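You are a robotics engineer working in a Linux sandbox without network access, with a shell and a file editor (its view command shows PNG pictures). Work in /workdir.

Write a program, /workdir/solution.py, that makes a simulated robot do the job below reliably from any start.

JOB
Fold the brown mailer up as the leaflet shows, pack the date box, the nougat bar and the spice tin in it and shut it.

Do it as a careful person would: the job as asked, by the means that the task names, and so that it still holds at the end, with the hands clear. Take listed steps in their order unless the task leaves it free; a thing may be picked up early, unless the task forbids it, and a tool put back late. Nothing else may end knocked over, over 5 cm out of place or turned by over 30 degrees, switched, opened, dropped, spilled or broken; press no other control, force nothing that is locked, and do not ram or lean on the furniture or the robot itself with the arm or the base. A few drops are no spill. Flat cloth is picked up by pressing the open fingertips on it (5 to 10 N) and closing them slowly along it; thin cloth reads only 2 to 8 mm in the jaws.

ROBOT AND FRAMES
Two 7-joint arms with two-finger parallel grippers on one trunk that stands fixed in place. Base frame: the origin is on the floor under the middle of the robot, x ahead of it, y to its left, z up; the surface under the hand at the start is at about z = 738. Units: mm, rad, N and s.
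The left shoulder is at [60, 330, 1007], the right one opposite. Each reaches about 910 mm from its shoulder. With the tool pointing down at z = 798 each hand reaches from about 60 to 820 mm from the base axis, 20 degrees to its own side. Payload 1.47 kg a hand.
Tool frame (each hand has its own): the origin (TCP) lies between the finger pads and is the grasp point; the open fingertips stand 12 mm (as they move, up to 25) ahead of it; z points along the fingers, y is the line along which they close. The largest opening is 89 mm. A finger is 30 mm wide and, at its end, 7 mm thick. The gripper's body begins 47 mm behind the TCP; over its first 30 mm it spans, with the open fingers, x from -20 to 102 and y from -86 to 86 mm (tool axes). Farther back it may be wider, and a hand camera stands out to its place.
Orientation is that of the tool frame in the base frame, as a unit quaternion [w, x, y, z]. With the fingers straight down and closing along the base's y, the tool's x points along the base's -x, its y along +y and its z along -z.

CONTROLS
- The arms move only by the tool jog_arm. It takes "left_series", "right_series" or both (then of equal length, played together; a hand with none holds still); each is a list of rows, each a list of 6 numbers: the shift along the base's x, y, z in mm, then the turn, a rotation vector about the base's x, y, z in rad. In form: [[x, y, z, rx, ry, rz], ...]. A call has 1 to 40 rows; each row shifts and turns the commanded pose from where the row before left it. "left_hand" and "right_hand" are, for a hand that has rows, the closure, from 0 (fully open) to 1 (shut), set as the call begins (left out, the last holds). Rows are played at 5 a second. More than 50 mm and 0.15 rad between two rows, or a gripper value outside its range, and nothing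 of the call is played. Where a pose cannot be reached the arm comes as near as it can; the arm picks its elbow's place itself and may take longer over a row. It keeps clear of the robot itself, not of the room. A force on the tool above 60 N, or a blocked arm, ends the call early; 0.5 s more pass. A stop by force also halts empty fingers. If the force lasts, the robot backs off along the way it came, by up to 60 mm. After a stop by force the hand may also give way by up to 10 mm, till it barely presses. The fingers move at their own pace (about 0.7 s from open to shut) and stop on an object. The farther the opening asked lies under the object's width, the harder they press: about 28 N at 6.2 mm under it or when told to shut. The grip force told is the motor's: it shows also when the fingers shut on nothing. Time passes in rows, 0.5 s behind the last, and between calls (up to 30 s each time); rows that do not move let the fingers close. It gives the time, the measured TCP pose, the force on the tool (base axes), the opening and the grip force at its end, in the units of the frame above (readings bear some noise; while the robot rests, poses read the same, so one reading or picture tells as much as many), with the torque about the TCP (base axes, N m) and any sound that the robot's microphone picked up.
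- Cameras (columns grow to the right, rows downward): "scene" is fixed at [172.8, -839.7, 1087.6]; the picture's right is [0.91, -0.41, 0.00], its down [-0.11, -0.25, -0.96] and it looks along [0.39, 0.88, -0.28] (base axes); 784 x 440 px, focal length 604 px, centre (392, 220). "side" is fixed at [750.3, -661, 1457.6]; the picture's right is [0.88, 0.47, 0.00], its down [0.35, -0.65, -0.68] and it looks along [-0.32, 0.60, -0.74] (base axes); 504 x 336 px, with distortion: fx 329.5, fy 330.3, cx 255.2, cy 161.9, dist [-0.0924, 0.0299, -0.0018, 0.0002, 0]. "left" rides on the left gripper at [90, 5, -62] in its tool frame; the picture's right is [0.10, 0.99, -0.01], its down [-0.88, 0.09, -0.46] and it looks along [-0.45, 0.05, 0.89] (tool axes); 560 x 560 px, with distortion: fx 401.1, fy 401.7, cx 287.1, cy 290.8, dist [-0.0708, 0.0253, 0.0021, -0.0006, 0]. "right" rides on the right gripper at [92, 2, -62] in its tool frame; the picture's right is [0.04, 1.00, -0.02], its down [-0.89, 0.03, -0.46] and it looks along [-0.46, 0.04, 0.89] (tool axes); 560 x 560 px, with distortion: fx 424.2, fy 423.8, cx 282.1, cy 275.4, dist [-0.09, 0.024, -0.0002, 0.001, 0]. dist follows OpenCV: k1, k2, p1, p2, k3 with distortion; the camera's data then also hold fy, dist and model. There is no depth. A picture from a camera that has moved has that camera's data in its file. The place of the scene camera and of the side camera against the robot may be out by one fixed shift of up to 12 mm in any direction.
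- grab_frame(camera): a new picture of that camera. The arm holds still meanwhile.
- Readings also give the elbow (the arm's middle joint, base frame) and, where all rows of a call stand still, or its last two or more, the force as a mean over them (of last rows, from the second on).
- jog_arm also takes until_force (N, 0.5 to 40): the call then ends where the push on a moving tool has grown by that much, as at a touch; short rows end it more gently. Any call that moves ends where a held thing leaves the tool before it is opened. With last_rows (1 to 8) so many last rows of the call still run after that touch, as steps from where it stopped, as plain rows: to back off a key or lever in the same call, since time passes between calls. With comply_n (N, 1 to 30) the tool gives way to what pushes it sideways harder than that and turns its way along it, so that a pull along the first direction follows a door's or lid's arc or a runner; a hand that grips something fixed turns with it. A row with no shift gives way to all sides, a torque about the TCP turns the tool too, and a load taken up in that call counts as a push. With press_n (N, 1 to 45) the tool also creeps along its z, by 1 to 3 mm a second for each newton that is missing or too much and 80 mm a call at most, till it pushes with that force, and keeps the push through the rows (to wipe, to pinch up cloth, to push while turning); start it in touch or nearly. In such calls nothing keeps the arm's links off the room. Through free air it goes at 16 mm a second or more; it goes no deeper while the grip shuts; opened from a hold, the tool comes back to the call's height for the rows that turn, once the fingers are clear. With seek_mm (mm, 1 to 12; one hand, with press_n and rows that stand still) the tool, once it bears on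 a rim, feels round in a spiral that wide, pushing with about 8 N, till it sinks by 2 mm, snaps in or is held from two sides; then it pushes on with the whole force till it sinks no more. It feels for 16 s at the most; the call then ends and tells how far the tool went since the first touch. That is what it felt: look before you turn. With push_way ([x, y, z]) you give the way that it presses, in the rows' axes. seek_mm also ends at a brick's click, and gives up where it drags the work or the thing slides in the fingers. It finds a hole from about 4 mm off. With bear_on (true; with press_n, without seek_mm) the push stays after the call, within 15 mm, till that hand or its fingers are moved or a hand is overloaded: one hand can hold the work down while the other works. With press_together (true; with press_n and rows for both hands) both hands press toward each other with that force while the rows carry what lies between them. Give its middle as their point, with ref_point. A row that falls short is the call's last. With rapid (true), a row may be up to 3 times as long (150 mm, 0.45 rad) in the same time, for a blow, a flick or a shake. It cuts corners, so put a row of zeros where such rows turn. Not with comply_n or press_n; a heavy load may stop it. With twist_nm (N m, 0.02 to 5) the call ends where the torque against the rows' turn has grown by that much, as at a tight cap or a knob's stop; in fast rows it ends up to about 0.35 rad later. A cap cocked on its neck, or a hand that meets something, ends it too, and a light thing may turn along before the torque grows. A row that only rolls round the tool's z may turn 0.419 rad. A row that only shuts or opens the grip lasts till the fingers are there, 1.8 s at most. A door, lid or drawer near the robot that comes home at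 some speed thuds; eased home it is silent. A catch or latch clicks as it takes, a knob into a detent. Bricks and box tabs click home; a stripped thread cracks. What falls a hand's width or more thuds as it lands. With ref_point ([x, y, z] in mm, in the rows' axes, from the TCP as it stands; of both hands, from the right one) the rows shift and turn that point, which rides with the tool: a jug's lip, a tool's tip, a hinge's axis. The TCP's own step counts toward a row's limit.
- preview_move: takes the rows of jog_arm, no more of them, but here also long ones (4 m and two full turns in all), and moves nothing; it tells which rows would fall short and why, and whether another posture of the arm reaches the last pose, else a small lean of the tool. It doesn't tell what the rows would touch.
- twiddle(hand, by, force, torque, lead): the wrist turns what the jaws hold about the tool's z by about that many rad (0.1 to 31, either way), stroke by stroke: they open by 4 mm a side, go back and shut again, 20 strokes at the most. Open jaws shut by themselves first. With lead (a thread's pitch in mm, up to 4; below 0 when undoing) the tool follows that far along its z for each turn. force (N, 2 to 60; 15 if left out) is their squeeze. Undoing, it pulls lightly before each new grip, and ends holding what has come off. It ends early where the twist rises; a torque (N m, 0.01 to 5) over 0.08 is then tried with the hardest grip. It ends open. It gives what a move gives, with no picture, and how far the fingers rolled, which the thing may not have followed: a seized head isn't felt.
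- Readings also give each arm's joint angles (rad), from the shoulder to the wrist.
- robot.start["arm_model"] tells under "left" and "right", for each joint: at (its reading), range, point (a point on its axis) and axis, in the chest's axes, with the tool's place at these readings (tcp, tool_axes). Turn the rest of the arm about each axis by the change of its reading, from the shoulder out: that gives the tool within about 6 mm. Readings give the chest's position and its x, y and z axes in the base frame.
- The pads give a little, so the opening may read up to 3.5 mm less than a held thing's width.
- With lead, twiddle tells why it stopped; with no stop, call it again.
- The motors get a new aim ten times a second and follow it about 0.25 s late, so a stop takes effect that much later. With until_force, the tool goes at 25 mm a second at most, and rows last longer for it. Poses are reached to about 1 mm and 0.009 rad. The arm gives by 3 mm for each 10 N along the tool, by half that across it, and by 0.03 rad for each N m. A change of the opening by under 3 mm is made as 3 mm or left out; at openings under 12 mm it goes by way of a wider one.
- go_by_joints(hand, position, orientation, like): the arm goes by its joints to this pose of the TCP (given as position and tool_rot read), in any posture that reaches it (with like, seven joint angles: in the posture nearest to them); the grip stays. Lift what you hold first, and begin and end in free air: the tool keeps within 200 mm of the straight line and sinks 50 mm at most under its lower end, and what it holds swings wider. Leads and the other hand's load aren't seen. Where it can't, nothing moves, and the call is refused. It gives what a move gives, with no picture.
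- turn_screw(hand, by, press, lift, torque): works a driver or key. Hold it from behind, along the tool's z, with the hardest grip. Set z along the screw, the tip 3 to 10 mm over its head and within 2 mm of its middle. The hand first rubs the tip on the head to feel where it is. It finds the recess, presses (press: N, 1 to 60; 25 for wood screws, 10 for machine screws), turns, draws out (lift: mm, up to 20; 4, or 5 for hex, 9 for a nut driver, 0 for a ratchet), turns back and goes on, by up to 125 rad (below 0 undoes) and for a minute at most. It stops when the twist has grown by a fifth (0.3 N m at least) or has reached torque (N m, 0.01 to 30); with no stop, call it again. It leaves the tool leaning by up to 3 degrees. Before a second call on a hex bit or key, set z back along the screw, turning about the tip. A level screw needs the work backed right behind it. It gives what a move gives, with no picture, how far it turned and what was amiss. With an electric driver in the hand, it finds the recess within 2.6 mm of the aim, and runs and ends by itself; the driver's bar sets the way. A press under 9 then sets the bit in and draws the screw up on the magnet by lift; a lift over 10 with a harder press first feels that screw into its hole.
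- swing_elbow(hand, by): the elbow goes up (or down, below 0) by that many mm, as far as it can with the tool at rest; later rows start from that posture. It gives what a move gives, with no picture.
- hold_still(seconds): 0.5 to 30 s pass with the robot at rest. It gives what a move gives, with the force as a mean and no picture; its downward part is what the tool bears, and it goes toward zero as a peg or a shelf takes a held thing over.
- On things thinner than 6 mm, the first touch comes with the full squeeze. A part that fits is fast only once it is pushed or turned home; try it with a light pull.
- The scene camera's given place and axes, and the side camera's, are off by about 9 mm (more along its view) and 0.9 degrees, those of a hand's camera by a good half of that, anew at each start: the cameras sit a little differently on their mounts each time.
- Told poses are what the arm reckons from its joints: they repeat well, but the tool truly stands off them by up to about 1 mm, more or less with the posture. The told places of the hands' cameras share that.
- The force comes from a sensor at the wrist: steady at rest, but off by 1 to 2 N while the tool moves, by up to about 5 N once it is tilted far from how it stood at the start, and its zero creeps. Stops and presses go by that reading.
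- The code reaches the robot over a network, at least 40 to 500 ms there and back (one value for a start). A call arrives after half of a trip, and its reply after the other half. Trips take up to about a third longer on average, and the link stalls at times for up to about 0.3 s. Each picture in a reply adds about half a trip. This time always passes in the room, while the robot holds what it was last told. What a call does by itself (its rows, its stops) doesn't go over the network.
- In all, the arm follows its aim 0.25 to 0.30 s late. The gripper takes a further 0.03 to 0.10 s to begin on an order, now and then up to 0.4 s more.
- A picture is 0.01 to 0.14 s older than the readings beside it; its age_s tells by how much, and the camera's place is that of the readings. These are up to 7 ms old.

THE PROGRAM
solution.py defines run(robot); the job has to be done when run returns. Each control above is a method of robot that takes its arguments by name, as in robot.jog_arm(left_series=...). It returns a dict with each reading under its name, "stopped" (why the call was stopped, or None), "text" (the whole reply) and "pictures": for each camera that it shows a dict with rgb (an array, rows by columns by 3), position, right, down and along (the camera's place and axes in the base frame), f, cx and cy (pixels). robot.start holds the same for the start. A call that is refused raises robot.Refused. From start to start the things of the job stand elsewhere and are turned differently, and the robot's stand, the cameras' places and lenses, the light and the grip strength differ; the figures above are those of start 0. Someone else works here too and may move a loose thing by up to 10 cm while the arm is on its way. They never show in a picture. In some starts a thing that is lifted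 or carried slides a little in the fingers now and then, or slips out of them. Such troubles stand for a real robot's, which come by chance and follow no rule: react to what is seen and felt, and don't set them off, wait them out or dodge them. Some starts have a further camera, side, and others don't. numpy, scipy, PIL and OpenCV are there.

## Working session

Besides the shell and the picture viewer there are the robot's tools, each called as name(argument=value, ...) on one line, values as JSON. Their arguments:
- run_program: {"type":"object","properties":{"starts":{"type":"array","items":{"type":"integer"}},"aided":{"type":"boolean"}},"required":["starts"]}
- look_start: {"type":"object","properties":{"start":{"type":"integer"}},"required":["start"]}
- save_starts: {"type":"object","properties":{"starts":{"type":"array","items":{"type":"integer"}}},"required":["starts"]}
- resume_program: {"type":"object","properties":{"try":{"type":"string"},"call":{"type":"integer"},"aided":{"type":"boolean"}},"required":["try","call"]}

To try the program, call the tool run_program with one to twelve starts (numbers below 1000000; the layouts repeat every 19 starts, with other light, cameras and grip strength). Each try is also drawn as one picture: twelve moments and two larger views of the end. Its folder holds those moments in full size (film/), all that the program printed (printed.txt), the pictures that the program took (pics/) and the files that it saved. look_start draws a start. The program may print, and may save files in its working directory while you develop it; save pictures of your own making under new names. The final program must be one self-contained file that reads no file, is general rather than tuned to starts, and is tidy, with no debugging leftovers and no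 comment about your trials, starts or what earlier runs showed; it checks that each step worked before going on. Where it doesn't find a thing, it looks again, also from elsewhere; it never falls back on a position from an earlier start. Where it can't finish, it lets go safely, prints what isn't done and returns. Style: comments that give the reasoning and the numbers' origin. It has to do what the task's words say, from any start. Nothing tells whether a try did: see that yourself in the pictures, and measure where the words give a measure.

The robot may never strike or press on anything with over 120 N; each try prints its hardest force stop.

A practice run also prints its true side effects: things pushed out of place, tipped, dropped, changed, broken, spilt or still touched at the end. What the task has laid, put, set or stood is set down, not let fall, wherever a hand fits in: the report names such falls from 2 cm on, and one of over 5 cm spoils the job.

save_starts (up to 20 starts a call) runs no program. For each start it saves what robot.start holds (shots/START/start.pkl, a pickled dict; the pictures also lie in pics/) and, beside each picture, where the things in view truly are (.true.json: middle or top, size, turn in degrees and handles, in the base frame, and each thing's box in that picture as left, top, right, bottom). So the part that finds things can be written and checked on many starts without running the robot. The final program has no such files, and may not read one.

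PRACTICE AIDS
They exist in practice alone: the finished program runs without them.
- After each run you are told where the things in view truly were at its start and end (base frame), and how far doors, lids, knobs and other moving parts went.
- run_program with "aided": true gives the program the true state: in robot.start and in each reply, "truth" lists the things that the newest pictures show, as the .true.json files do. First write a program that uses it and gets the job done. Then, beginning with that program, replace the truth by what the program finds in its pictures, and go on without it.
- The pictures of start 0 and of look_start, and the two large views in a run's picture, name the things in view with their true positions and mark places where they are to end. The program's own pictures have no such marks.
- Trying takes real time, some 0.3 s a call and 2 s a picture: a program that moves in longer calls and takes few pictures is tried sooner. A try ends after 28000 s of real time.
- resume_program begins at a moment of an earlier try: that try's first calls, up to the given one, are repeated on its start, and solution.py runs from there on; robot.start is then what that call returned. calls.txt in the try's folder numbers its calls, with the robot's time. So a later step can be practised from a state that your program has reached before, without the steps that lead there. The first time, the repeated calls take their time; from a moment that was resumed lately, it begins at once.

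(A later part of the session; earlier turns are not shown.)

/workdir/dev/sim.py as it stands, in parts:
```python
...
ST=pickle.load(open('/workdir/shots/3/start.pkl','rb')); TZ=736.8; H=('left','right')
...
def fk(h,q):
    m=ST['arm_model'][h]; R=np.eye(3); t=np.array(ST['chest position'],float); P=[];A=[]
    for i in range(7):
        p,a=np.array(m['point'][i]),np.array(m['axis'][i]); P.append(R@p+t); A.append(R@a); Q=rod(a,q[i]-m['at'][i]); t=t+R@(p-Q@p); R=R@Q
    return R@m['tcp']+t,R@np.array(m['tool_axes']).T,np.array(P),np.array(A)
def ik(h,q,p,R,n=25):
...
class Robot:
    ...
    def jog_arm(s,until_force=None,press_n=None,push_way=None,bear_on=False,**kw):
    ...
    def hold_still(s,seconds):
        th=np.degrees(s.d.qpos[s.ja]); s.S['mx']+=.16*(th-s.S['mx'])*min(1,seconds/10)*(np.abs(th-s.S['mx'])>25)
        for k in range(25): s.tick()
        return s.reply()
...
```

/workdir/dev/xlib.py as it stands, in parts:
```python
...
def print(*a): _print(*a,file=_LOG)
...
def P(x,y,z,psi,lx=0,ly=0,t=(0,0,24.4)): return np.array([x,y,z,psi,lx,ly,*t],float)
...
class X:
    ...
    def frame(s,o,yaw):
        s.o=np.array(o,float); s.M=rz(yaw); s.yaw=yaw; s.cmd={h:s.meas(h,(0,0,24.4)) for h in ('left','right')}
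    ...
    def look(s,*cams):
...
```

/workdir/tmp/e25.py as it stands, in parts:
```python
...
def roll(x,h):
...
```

View /workdir/tmp/m.png

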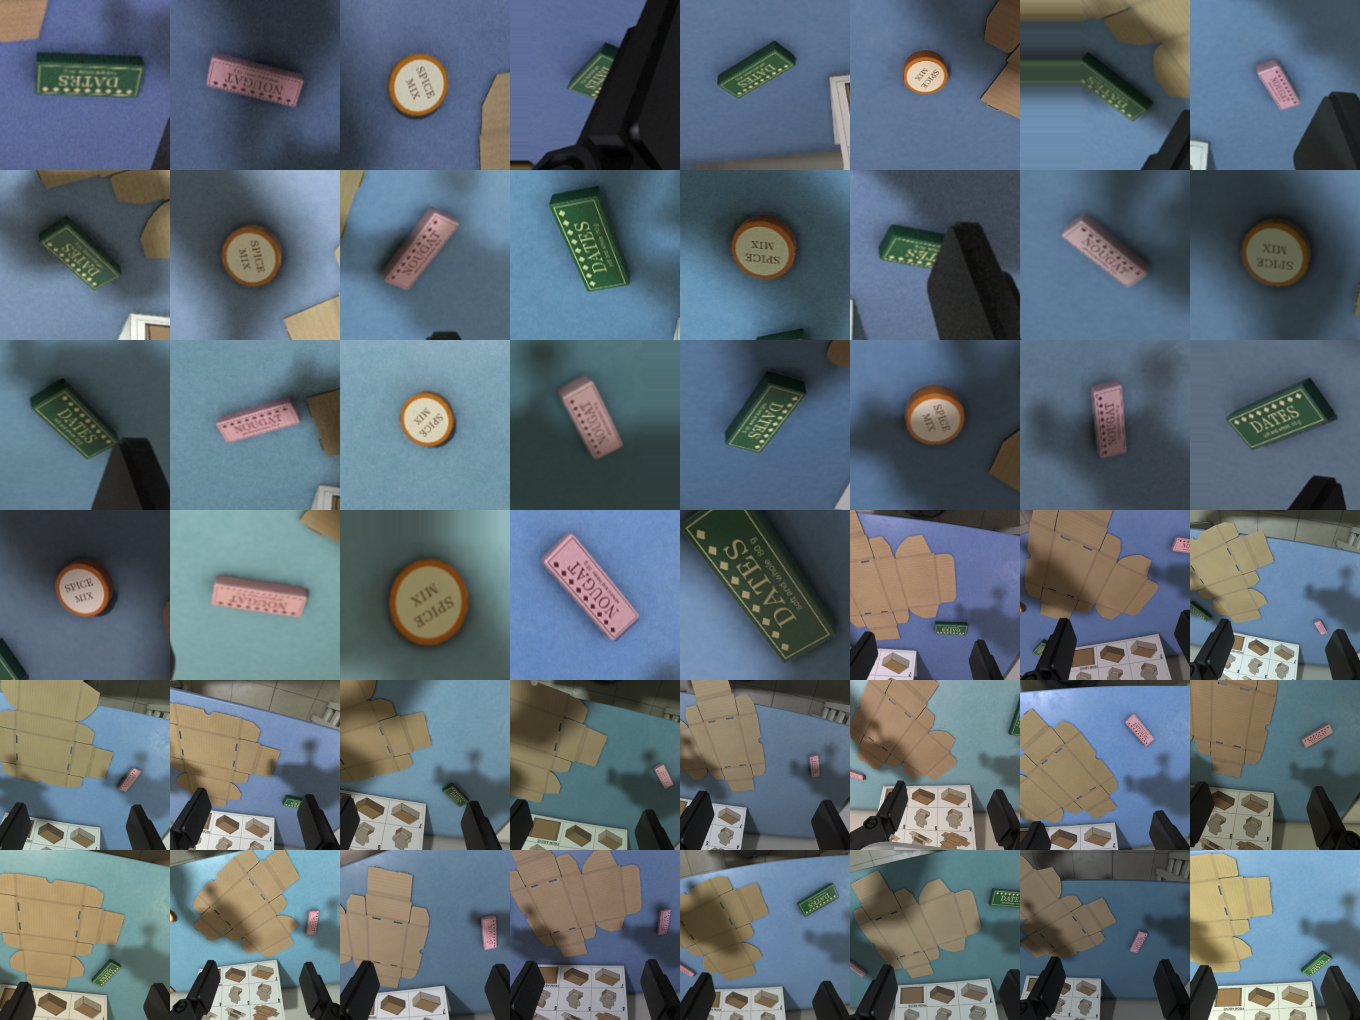

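```bash
mkdir -p /workdir/src && cd /workdir && python - <<'E'
import pickle,numpy as np,sys
sys.path.insert(0,'dev')
from sim import *
for h in H:
    m=ST['arm_model'][h]; t,R,P,A=fk(h,ST[h+'_joint angles']); print(h,((P-t)@R).round()[4:].tolist(),P[1].round(),np.linalg.norm(P[3]-P[1]).round(),np.linalg.norm(P[5]-P[3]).round())
    s=1 if h=='left' else -1
    q,e,r,_=ik(h,[0.2,0,0,1.8,0,1.3,0],np.array([540,s*260.,1080]),np.diag([1.,-1,-1]),100); print(q.round(2),e,r)
E
cat > src/a_model.py <<'E'
"""Fold the brown mailer, pack the date box, the nougat bar and the spice tin, and shut it.

The flat blank is slid to a spot between the arms, lid toward the robot, so that each hand has
one side of it. From then on one hand holds the mailer while the other folds, in the leaflet's
order: front and back wall, ears, outer side walls, inner side walls, the lid's flaps. Then the
goods go in and the lid is shut. Card springs back, so a flap that has to stand by itself is bent
well past its place and held there for some seconds.

Mailer frame: the origin is under the middle of the bottom, x runs along the long side, y toward
the lid and z up. Lengths are in mm, angles in degrees, forces in N.
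"""
from collections import namedtuple

import cv2
import numpy as np
from scipy.ndimage import map_coordinates, uniform_filter1d
from scipy.optimize import least_squares
from scipy.spatial.transform import Rotation

HANDS = ("left", "right")
SIDE = {"left": 1, "right": -1}
OTHER = {"left": "right", "right": "left"}


class Setback(Exception):
    """A step did not work; it can be tried again after a new look."""


def rotation(vector):
    return Rotation.from_rotvec(vector, degrees=True).as_matrix()


def cos_sin(angle):
    return np.cos(np.radians(angle)), np.sin(np.radians(angle))


def nearest(angle, to, period=360):
    """The angle, shifted by whole periods to lie as near as it can to another."""
    return to + (angle - to + period / 2) % period - period / 2


def rectangle(x0, x1, y0, y1):
    return [(x0, y0), (x1, y0), (x1, y1), (x0, y1)]


# ---------------------------------------------------------------------------------------------
# The mailer

# Measures of the die cut. The creases lie in the middle of the card's thickness.
CARD = 3.0
WALL_Y = 56.5        # creases of the front and the back wall
WALL = 59.0          # height of the front wall
EAR_X = 87.3         # creases of the ears, and the middle of a finished side wall
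SIDE_X = 90.7        # creases of the outer side walls
WING_X = 79.5        # creases of the lid's wings
HINGE_Z = 59.4       # height of the lid's crease when the back wall stands
LID = 110.0          # from the lid's crease to that of the tuck flap
RIM = 61.0           # height of the finished box
PIVOT = np.array([0.0, 49.0, 0.0])   # middle of the smallest circle (235 mm) round the blank

Panel = namedtuple("Panel", "parent hinge axis outline")


def die_cut():
    """The blank's panels, parents first. Left and right are those of the hand on that side."""
    tuck = [(75, 224.3), (75, 254.5), (72, 265.5), (64, 273.5), (53, 276.5)]
    ear = [(87.5, 59.5), (136, 59.7), (140, 64), (140, 97.5), (115, 111.5), (87.5, 113.3)]
    wing = [(79.5, 117.5), (87, 119), (95, 123), (104, 130), (115, 143), (128.5, 164),
            (128.5, 200.5), (79.5, 217.5)]
    panels = {
        "bottom": (None, (0, 0), (0, 0), rectangle(-SIDE_X, SIDE_X, -WALL_Y, WALL_Y)),
        "front": ("bottom", (0, -WALL_Y), (-1, 0), rectangle(-EAR_X, EAR_X, -115.5, -WALL_Y)),
        "back": ("bottom", (0, WALL_Y), (1, 0), rectangle(-EAR_X, EAR_X, WALL_Y, 114.4)),
        "lid": ("back", (0, 114.4), (1, 0), rectangle(-WING_X, WING_X, 114.4, 224.3)),
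        "tuck": ("lid", (0, 224.3), (1, 0), tuck + [(-x, y) for x, y in tuck[::-1]]),
    }
    for hand, sign in SIDE.items():
        for name, parent, x, outline in (
                ("front ear", "front", EAR_X, [(x, -y) for x, y in ear]),
                ("back ear", "back", EAR_X, ear),
                ("wing", "lid", WING_X, wing),
                ("outer", "bottom", SIDE_X, rectangle(SIDE_X, 148.8, -58.5, 58.5)),
                ("top", f"{hand} outer", 148.8, rectangle(148.8, 155.6, -54.5, 54.5)),
                ("inner", f"{hand} top", 155.6,
                 [(155.6, -54.5), (212.5, -51), (212.5, 51), (155.6, 54.5)])):
            panels[f"{hand} {name}"] = (parent, (sign * x, 0), (0, -sign),
                                        np.multiply(outline, (sign, 1)))
    return {name: Panel(parent, np.r_[hinge, 0.0], np.r_[axis, 0.0], np.array(outline, float))
            for name, (parent, hinge, axis, outline) in panels.items()}


PANELS = die_cut()
NAMES = list(PANELS)


def edge_samples(spacing=6.0):
    """Points along all edges of the flat panels: panel number, point, way along, way outward."""
    samples = []
    for number, panel in enumerate(PANELS.values()):
        corners = np.c_[panel.outline, np.zeros(len(panel.outline))]
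        for a, b in zip(corners, np.roll(corners, -1, 0)):
            length = np.linalg.norm(b - a)
            along = (b - a) / length
            outward = np.cross(along, (0, 0, 1))
            outward *= np.sign(outward @ (a - corners.mean(0)))
            count = max(1, round(length / spacing))
            samples += [(number, a + (b - a) * (k + 0.5) / count, along, outward)
                        for k in range(count)]
    return [np.array(column) for column in zip(*samples)]


EDGES = edge_samples()
Silhouette = namedtuple("Silhouette", "panel flat points outward")


class Mailer:
    """Where the mailer is believed to be, and how far each of its creases is folded."""

    def __init__(self, origin, yaw):
        self.origin = np.array(origin, float)
        self.yaw = yaw
        self.folds = dict.fromkeys(PANELS, 0.0)

    def to_base(self, points):
        return np.asarray(points) @ rotation((0, 0, self.yaw)).T + self.origin

    def from_base(self, points):
        return (np.asarray(points) - self.origin) @ rotation((0, 0, self.yaw))

    def frames(self):
        """For each panel, the turn and the shift that take it from the flat blank to its place."""
        frames = {None: (rotation((0, 0, self.yaw)), self.origin + (0, 0, CARD / 2))}
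        creases = rotation([panel.axis * self.folds[name] for name, panel in PANELS.items()])
        for (name, panel), crease in zip(PANELS.items(), creases):
            turn, shift = frames[panel.parent]
            frames[name] = (turn @ crease, shift + turn @ (panel.hinge - crease @ panel.hinge))
        return [np.array(column) for column in zip(*(frames[name] for name in PANELS))]

    def silhouette(self, eye):
        """The edge points that a camera at eye sees against the background."""
        panel, flat, along, outward = EDGES
        turns, shifts = self.frames()
        turn = turns[panel]
        points = np.einsum("nij,nj->ni", turn, flat) + shifts[panel]
        across = np.cross(np.einsum("nij,nj->ni", turn, along), points - eye)
        across /= np.linalg.norm(across, axis=1, keepdims=True)
        across *= np.where(np.einsum("nij,nj,ni->n", turn, outward, across) < 0, -1, 1)[:, None]
        # Of the card's two faces, the one that sticks out farther makes the silhouette.
        face = np.sign(np.sum(turn[:, :, 2] * across, axis=1, keepdims=True)) * CARD / 2
        points += face * turn[:, :, 2]
        free = np.ones(len(points), bool)
        for gap in (1.0, 4.0, 7.0):
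            rays = points + gap * across - eye
            for other, other_turn, shift in zip(PANELS.values(), turns, shifts):
                start, way = (eye - shift) @ other_turn, rays @ other_turn
                hit = start[:2] - way[:, :2] * start[2] / (way[:, 2:] + 1e-9)
                sides = np.roll(other.outline, -1, 0) - other.outline
                offset = hit[:, None] - other.outline
                left_of = sides[:, 0] * offset[..., 1] > sides[:, 1] * offset[..., 0]
                free &= left_of.any(1) & ~left_of.all(1)
        return Silhouette(panel[free], (flat + face * (0, 0, 1))[free], points[free], across[free])


E
cat > src/b_vision.py <<'E'
# ---------------------------------------------------------------------------------------------
# Seeing

# Length and width of each of the goods as it lies flat; they differ by some percent.
GOODS = {"date box": (115, 46), "nougat bar": (95, 32), "spice tin": (52, 52)}
GOODS_HEIGHT = 18.0

Good = namedtuple("Good", "centre yaw length width")


class Picture:
    """A hand camera's picture. mount is that camera's shift and turn against its told place."""

    def __init__(self, data, mount):
        self.position = np.array(data["position"], float)
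        self.axes = np.array([data["right"], data["down"], data["along"]], float)
        self.focal = np.array([data["f"], data.get("fy", data["f"])], float)
        self.centre = np.array([data["cx"], data["cy"]], float) - 0.5
        self.dist = np.array(data.get("dist", np.zeros(5)), float)
        self.mount = mount
        # Ratios of the colour channels hardly change in shadow. The warmth of the blue table
        # is about -0.4, that of brown card +0.4.
        smooth = cv2.GaussianBlur(np.asarray(data["rgb"], np.float32), (0, 0), 0.7)
        red, green, blue = np.log(smooth + 6).transpose(2, 0, 1)
        self.warmth = red - blue
        self.coloured = {"date box": np.minimum(green - red, green - blue) > 0.17,
                         "nougat bar": (red - green > 0.13) & (blue - green > -0.09),
                         "spice tin": (red - green > 0.33) & (red - blue > 0.75)}

    @property
    def eye(self):
        return self.position + self.mount[:3] @ self.axes

    def project(self, points):
        local = (points - self.eye) @ (rotation(self.mount[3:]) @ self.axes).T
        depth = np.maximum(local[..., 2], 1.0)
        x, y = local[..., 0] / depth, local[..., 1] / depth
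        k1, k2, p1, p2, k3 = self.dist
        r = x * x + y * y
        gain = 1 + r * (k1 + r * (k2 + r * k3))
        gain = np.where(r < 1.5, gain, 10.0)   # the lens model holds only within the view
        bent = np.stack([x * gain + 2 * p1 * x * y + p2 * (r + 2 * x * x),
                         y * gain + p1 * (r + 2 * y * y) + 2 * p2 * x * y], -1)
        return bent * self.focal + self.centre

    def sample(self, image, points):
        """The image's values where these points show; NaN outside the picture."""
        pixels = self.project(points)
        return map_coordinates(np.asarray(image, np.float32), [pixels[..., 1], pixels[..., 0]],
                               order=1, cval=np.nan)

    def onto(self, pixels, z):
        """Where the rays of these pixels meet the level z."""
        bent = (np.reshape(pixels, (-1, 1, 2)) - self.centre) / self.focal
        straight = cv2.undistortPoints(bent, np.eye(3), self.dist)[:, 0]
        rays = np.c_[straight, np.ones(len(straight))] @ rotation(self.mount[3:]) @ self.axes
        eye = self.eye
        return eye[:2] + rays[:, :2] * (z - eye[2]) / np.minimum(rays[:, 2:], -0.05)


def contrast(picture, points, outward):
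    """For each edge point, how much it has card inside and table outside, from -1 to 1."""
    inside, outside = (np.clip(picture.sample(picture.warmth, points + way * outward), -0.2, 0.3)
                       for way in (-1, 1))
    return np.nan_to_num(inside - outside) / 0.5


def search_mailer(mailer, pictures, reach, swing):
    """Try places within reach (x, y) and turns within swing, coarse to fine; keep the best."""
    for step, turn_step in ((20, 10), (6, 3)):
        shifts = np.array([(x, y, 0) for x in np.arange(-reach[0], reach[0] + 1, step)
                           for y in np.arange(-reach[1], reach[1] + 1, step)])
        turns = np.arange(-swing, swing + 1, turn_step)
        scores = np.zeros((len(turns), len(shifts)))
        for picture in pictures:
            edge = mailer.silhouette(picture.eye)
            some = slice(None, None, max(1, len(edge.points) // 70))
            for row, turn in zip(scores, rotation(np.outer(turns, (0, 0, 1)))):
                points = (edge.points[some] - mailer.origin) @ turn.T + mailer.origin
                row += contrast(picture, points + shifts[:, None],
                                0.8 * step * edge.outward[some] @ turn.T).sum(1)
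        best_turn, best_shift = np.unravel_index(scores.argmax(), scores.shape)
        mailer.origin += shifts[best_shift]
        mailer.yaw = nearest(mailer.yaw + turns[best_turn], 90)
        reach, swing = (24, 24), 12


def find_edges(picture, edge, reach):
    """How far outward (mm) of each silhouette point the card ends; NaN where no end shows."""
    offsets = np.arange(-reach - 4, reach + 4.1, 0.5)
    profile = picture.sample(picture.warmth,
                             edge.points[:, None] + offsets[:, None] * edge.outward[:, None])
    seen = ~np.isnan(profile).any(1)
    profile = np.clip(np.nan_to_num(profile), -0.6, 0.5)
    level = uniform_filter1d(profile, 5, axis=1)
    at = (level[:, 5:-11] - level[:, 11:-5]).argmax(1) + 8
    rows = np.arange(len(at))
    card, ground = level[rows, at - 6], level[rows, at + 6]
    # The share of card colour in a window across the edge gives its place within the window.
    window = profile[rows[:, None], at[:, None] + np.arange(-4, 5)]
    share = (window - ground[:, None]) / np.maximum(card - ground, 0.01)[:, None]
    found = offsets[at] + 0.5 * (np.clip(share, 0, 1).sum(1) - 4.5)
    return np.where(seen & (card > 0.15) & (ground < 0.05) & (card - ground > 0.3), found, np.nan)


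def fit_mailer(mailer, pictures, creases=(), height=False, mounts=()):
    """Fit the mailer's place to the card's edges, and with it the named creases, the table's
    height or the cameras' mounts. Gives the share of the silhouette that was found."""
    def apply(values):
        mailer.origin[:2], mailer.yaw = values[:2], values[2]
        rest = list(values[3:])
        if height:
            mailer.origin[2] = rest.pop(0)
        for name in creases:
            mailer.folds[name] = rest.pop(0)
        for mount, part in zip(mounts, np.reshape(rest, (-1, 6))):
            mount[:] = part

    def misfit(values):
        apply(values)
        turns, shifts = mailer.frames()
        errors = []
        for picture, panel, flat, target, normal in matches:
            points = np.einsum("nij,nj->ni", turns[panel], flat) + shifts[panel]
            errors.append(np.sum((picture.project(points) - target) * normal, axis=1))
        return np.concatenate(errors + [(values - prior) / spread])

    # A weak pull toward the present values steadies whatever the pictures don't show.
    prior = np.concatenate([mailer.origin[:2], [mailer.yaw], [mailer.origin[2]] * height,
                            [mailer.folds[name] for name in creases], *mounts])
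    spread = np.array([100.0] * (3 + height) + [30.0] * len(creases)
                      + [10, 10, 10, 1, 1, 1] * len(mounts))
    values = prior
    for reach in (14, 7, 3):
        matches, in_view = [], 0
        for picture in pictures:
            edge = mailer.silhouette(picture.eye)
            in_view += np.isfinite(picture.sample(picture.warmth, edge.points)).sum()
            offset = find_edges(picture, edge, reach)
            ok = np.isfinite(offset)
            found = edge.points[ok] + offset[ok, None] * edge.outward[ok]
            target = picture.project(found)
            normal = picture.project(found + edge.outward[ok]) - target
            normal /= np.sum(normal ** 2, axis=1, keepdims=True)   # errors come out in mm
            matches.append((picture, edge.panel[ok], edge.flat[ok], target, normal))
        values = least_squares(misfit, values, loss="cauchy", f_scale=reach / 4, x_scale="jac",
                               max_nfev=20).x
        errors = misfit(values)[:-len(prior)]
    return np.sum(np.abs(errors) < (4.0 if height else 1.5)) / max(in_view, 40)


def scan_crease(mailer, pictures, name, angles):
    """The one of these angles at which most of the panel's edges show, and by how many edge
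    points it beats the typical angle."""
    before = mailer.folds[name]
    scores = np.zeros(len(angles))
    for k, angle in enumerate(angles):
        mailer.folds[name] = angle
        for picture in pictures:
            edge = mailer.silhouette(picture.eye)
            scores[k] += contrast(picture, edge.points, 3 * edge.outward).sum()
    mailer.folds[name] = before
    return float(angles[scores.argmax()]), scores.max() - np.median(scores)


def find_good(name, pictures, floor):
    """The patch of that good's colour that has its size best, if it lies at the level floor."""
    best, best_error = None, 1.0
    for picture in pictures:
        mask = cv2.morphologyEx(picture.coloured[name].astype(np.uint8), cv2.MORPH_CLOSE,
                                np.ones((5, 5), np.uint8))
        for contour in cv2.findContours(mask, cv2.RETR_EXTERNAL, cv2.CHAIN_APPROX_SIMPLE)[0]:
            hull = cv2.convexHull(contour)
            if cv2.contourArea(hull) < 300 or hull.min() < 2 or hull.max() > min(mask.shape) - 3:
                continue
            # The patch shows the top and some sides. What it covers both at the level of the
            # top and at that of the foot is the footprint.
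            foot, top = (picture.onto(hull, z).astype(np.float32)
                         for z in (floor + 2, floor + GOODS_HEIGHT))
            area, footprint = cv2.intersectConvexConvex(foot, top)
            if area < 500:
                continue
            centre, (length, width), yaw = cv2.minAreaRect(footprint)
            if length < width:
                length, width, yaw = width, length, yaw + 90
            slant = np.linalg.norm(centre - picture.eye[:2]) / (picture.eye[2] - floor)
            error = (abs(length / GOODS[name][0] - 1) / 0.35 + abs(width / GOODS[name][1] - 1) / 0.8
                     + 0.2 * slant)
            round_it = np.c_[centre + (length / 2 + 12) * np.c_[cos_sin(np.arange(0, 360, 10))],
                             np.full(36, floor)]
            on_table = np.mean(picture.sample(picture.warmth, round_it) < 0) > 0.3
            if error < best_error and on_table:
                best, best_error = Good(np.array(centre), yaw, length, width), error
    return best


E
cat > src/c_hands.py <<'E'
# ---------------------------------------------------------------------------------------------
# Moving

SHOULDER = {"left": np.array([60.0, 330, 1007]), "right": np.array([60.0, -330, 1007])}
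FULL = 88.7          # the largest opening
HALF_FINGER = 15.0   # half a finger's width
PAD = 6.5            # a fingertip's thickness; from 8 mm behind the tip on it is twice that


def tip_reach(opening):
    """How far the fingertips stand ahead of the TCP. The fingers swing on 55 mm links, which
    gives 12 mm when they are open and 24.4 mm when they are shut."""
    return np.sqrt(55.0 ** 2 - (opening / 2 - 9) ** 2) - 29.9


def pose(x, y, z, turn=0.0, lean=(0.0, 0.0), opening=0.0, point=(0.0, 0.0, 0.0)):
    """A hand's pose as nine numbers that can be blended.

    x, y, z is where a point of the fingers is; point gives that point in the tool's axes, from
    the middle between the fingertips at this opening. The fingers point down with the camera
    toward the bearing turn; then the wrist is leaned toward +x and +y by lean."""
    return np.array([x, y, z, turn, *lean, point[0], point[1], point[2] + tip_reach(opening)])


def tool_frame(p):
    axes = rotation((-p[5], p[4], 0)) @ rotation((0, 0, p[3])) @ np.diag([1.0, -1, -1])
    return p[:3] - axes @ p[6:], axes


def turn_and_lean(axes, near):
    """The reverse of tool_frame; of the turns that are 360 apart, the one nearest to near."""
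    up = -axes[:, 2]
    level = np.hypot(up[0], up[1])
    lean = np.degrees(np.arctan2(level, up[2])) * up[:2] / max(level, 1e-9)
    camera = rotation((lean[1], -lean[0], 0)) @ axes[:, 0]
    return nearest(np.degrees(np.arctan2(camera[1], camera[0])), near), lean


def raised(p, by):
    return p + by * np.eye(9)[2]


def bearing(hand, place):
    """From the shoulder to a place. With the camera turned this way the wrist is mid-range."""
    return np.degrees(np.arctan2(place[1] - SHOULDER[hand][1], place[0] - SHOULDER[hand][0]))


def stretch(hand, p):
    """From the shoulder to the wrist joint, which the arm model has 247 mm behind the TCP and
    76 mm beside the tool's axis. The straight arm spans 644 mm."""
    tcp, axes = tool_frame(p)
    x, y, z = (SHOULDER[hand] - tcp) @ axes
    return np.hypot(np.hypot(x, y) - 76, z + 247)


class Hands:
    """Both arms, moved along paths of poses in the base frame."""

    def __init__(self, robot):
        self.robot = robot
        self.reading = robot.start
        self.clicks = 0
        # jog_arm takes steps from the commanded pose, so that pose is tracked here.
        self.aim = {hand: pose(0, 0, 0) for hand in HANDS}
        for hand in HANDS:
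            self.resync(hand)

    def force(self, hand):
        return np.array(self.reading[f"{hand}_wrist_force"], float)

    def opening(self, hand):
        return self.reading[f"{hand}_gripper_width"]

    def measured(self, hand):
        """The measured pose, for the same point of the fingers as the last aim."""
        w, x, y, z = self.reading[f"{hand}_tool_rot"]
        axes = Rotation.from_quat([x, y, z, w]).as_matrix()
        tcp = np.array(self.reading[f"{hand}_position"], float)
        # The last joint tells how far the wrist is wound, which the orientation alone doesn't.
        wound = SIDE[hand] * np.degrees(self.reading[f"{hand}_joint angles"][6])
        turn, lean = turn_and_lean(axes, bearing(hand, tcp) + wound)
        point = self.aim[hand][6:]
        return np.r_[tcp + axes @ point, turn, lean, point]

    def resync(self, hand):
        self.aim[hand] = self.measured(hand)

    def go_by_joints(self, hand, p, like):
        tcp, axes = tool_frame(p)
        x, y, z, w = Rotation.from_matrix(axes).as_quat().tolist()
        self.reading = self.robot.go_by_joints(hand=hand, position=tcp.tolist(),
                                               orientation=[w, x, y, z], like=like)
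        self.resync(hand)

    def move(self, paths, openings=None, speed=150, **options):
        """Take each hand through its poses, at speed (mm/s) at most. True if a touch ended it."""
        track = {hand: [self.aim[hand]] for hand in paths}
        for goals in zip(*(np.atleast_2d(path) for path in paths.values())):
            # Rows are played at 5 a second and may turn by 8.6 degrees.
            legs = [(poses[-1], goal) for poses, goal in zip(track.values(), goals)]
            rows = max(max(np.linalg.norm(tool_frame(b)[0] - tool_frame(a)[0]) / (speed / 5),
                           (abs(b[3] - a[3]) + np.linalg.norm(b[4:6] - a[4:6])) / 8.2, 1)
                       for a, b in legs)
            for poses, (a, b) in zip(track.values(), legs):
                poses += list(np.linspace(a, b, int(np.ceil(rows)) + 1)[1:])
        for hand, opening in (openings or {}).items():
            options[f"{hand}_hand"] = float(np.clip(1 - opening / FULL, 0, 1))
        ahead = {hand: poses[1:] for hand, poses in track.items()}
        stops = 0
        while any(ahead.values()):
            part = {hand: poses[:40] for hand, poses in ahead.items()}
            stopped = self.play(part, options)
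            done = 40
            if stopped and "held thing left" in stopped and stops < 8:
                # This stop also comes when card slides off a finger that only pushed it, so the
                # path goes on; whoever carries something checks the opening.
                stops += 1
                done = int(np.argmin(sum(np.abs(np.array(poses) - self.aim[hand])[:, :6].sum(1)
                                         for hand, poses in part.items())))
            elif stopped and "as was asked" in stopped:
                return True
            elif stopped:
                raise Setback(stopped)
            ahead = {hand: poses[done:] for hand, poses in ahead.items()}
        return False

    def play(self, part, options):
        """One call of jog_arm, a row for each pose. Gives why it ended early, or None."""
        series = {}
        for hand, poses in part.items():
            frames = [tool_frame(p) for p in [self.aim[hand]] + poses]
            series[f"{hand}_series"] = [
                np.r_[tcp - last_tcp, Rotation.from_matrix(axes @ last_axes.T).as_rotvec()].tolist()
                for (last_tcp, last_axes), (tcp, axes) in zip(frames, frames[1:])]
        self.reading = self.robot.jog_arm(**series, **options)
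        self.clicks += self.reading["text"].count("click")
        stopped = self.reading["stopped"]
        if "out of reach" in self.reading["text"]:
            stopped = "a pose is out of reach"
        for hand, poses in part.items():
            self.aim[hand] = poses[-1]
            if stopped:
                self.resync(hand)
        return stopped

    def grip(self, hand, opening):
        self.move({hand: [self.aim[hand]] * 2}, {hand: opening})
        return self.opening(hand)

    def bear_down(self, hand, force):
        """Press down, and keep pressing until this hand is moved again."""
        self.move({hand: [self.aim[hand]] * 5}, press_n=force, push_way=[0, 0, -1], bear_on=True)

    def lift(self, hand, by):
        """Straight up. A press has shifted the commanded pose, so it is read anew in free air."""
        self.move({hand: raised(self.aim[hand], by)})
        self.resync(hand)

    def wait(self, seconds):
        self.reading = self.robot.hold_still(seconds=seconds)


E
grep -h -o "stopped in row.*" runs/0{20,21,22,23}*/log.txt | sort | uniq -c | sort -rn | head -5; grep -o "'stopped'.*" -m1 dev/xlib.py | head -1
```

```text
left [[66.0, 38.0, -247.0], [66.0, 38.0, -247.0], [-0.0, -0.0, -150.0]] [  60.  330. 1007.] 298.0 351.0
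[ 0.17  0.02 -0.03  1.69  0.    1.43  0.14] 5.3241360722040556e-05 519.2088157337117
right [[58.0, -49.0, -247.0], [58.0, -49.0, -247.0], [-0.0, 0.0, -150.0]] [  60. -330. 1007.] 298.0 351.0
[ 0.17  0.02 -0.03  1.69  0.    1.43  0.14] 5.366734915014604e-05 519.3186198522632
      2 stopped in row 3 (left hand): touch
      2 stopped in row 1 (left hand): the held thing left the tool; the commanded pose is now the measured one
      1 stopped in row 8 (right hand): touch
      1 stopped in row 8 (left hand): touch
      1 stopped in row 7 (left hand): touch
'stopped'] or 'out of reach' in s.r['text']:
```

```bash
cd /workdir && ls -la src dev tmp | head -120
```

```text
dev:
total 52
drwxr-xr-x 2 agent agent  4096 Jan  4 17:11 .
drwxr-xr-x 9 agent agent  4096 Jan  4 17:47 ..
-rw-r--r-- 1 agent agent  1504 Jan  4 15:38 cam.py
-rwxr-xr-x 1 agent agent    62 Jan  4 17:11 lf
-rwxr-xr-x 1 agent agent   266 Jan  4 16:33 lg
-rwxr-xr-x 1 agent agent   200 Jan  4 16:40 ls
-rw-r--r-- 1 agent agent   772 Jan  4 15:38 mont.py
-rw-r--r-- 1 agent agent 13329 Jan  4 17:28 sim.py
-rw-r--r-- 1 agent agent  5207 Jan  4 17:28 xlib.py

src:
total 36
drwxr-xr-x 2 agent agent  4096 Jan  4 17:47 .
drwxr-xr-x 9 agent agent  4096 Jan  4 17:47 ..
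-rw-r--r-- 1 agent agent  7605 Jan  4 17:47 a_model.py
-rw-r--r-- 1 agent agent 10191 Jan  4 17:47 b_vision.py
-rw-r--r-- 1 agent agent  7350 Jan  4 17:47 c_hands.py

tmp:
total 13164
drwxr-xr-x 2 agent agent    4096 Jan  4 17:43 .
drwxr-xr-x 9 agent agent    4096 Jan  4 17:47 ..
-rw-r--r-- 1 agent agent     988 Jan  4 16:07 a.py
-rw-r--r-- 1 agent agent   10015 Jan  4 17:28 e.py
-rw-r--r-- 1 agent agent    2186 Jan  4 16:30 e16.py
-rw-r--r-- 1 agent agent   10095 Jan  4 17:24 e23.py
-rw-r--r-- 1 agent agent   10015 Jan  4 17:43 e25.py
-rw-r--r-- 1 agent agent 1000800 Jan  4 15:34 leaf.png
-rw-r--r-- 1 agent agent    2555 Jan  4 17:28 log.txt
-rw-r--r-- 1 agent agent 1849704 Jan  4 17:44 m.png
-rw-r--r-- 1 agent agent 1652326 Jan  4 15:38 m2.png
-rw-r--r-- 1 agent agent     879 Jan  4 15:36 parts.py
-rw-r--r-- 1 agent agent    1630 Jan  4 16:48 s1
-rw-r--r-- 1 agent agent    1630 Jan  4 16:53 s2
-rw-r--r-- 1 agent agent    1695 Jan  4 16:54 s3
-rw-r--r-- 1 agent agent    1695 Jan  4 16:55 s4
-rw-r--r-- 1 agent agent    1695 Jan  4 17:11 s5
-rw-r--r-- 1 agent agent    1695 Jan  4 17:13 s6
-rw-r--r-- 1 agent agent 3830380 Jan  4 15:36 scenes.png
-rw-r--r-- 1 agent agent 4976229 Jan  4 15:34 sides.png
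-rw-r--r-- 1 agent agent   71349 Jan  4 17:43 truth.pkl
```

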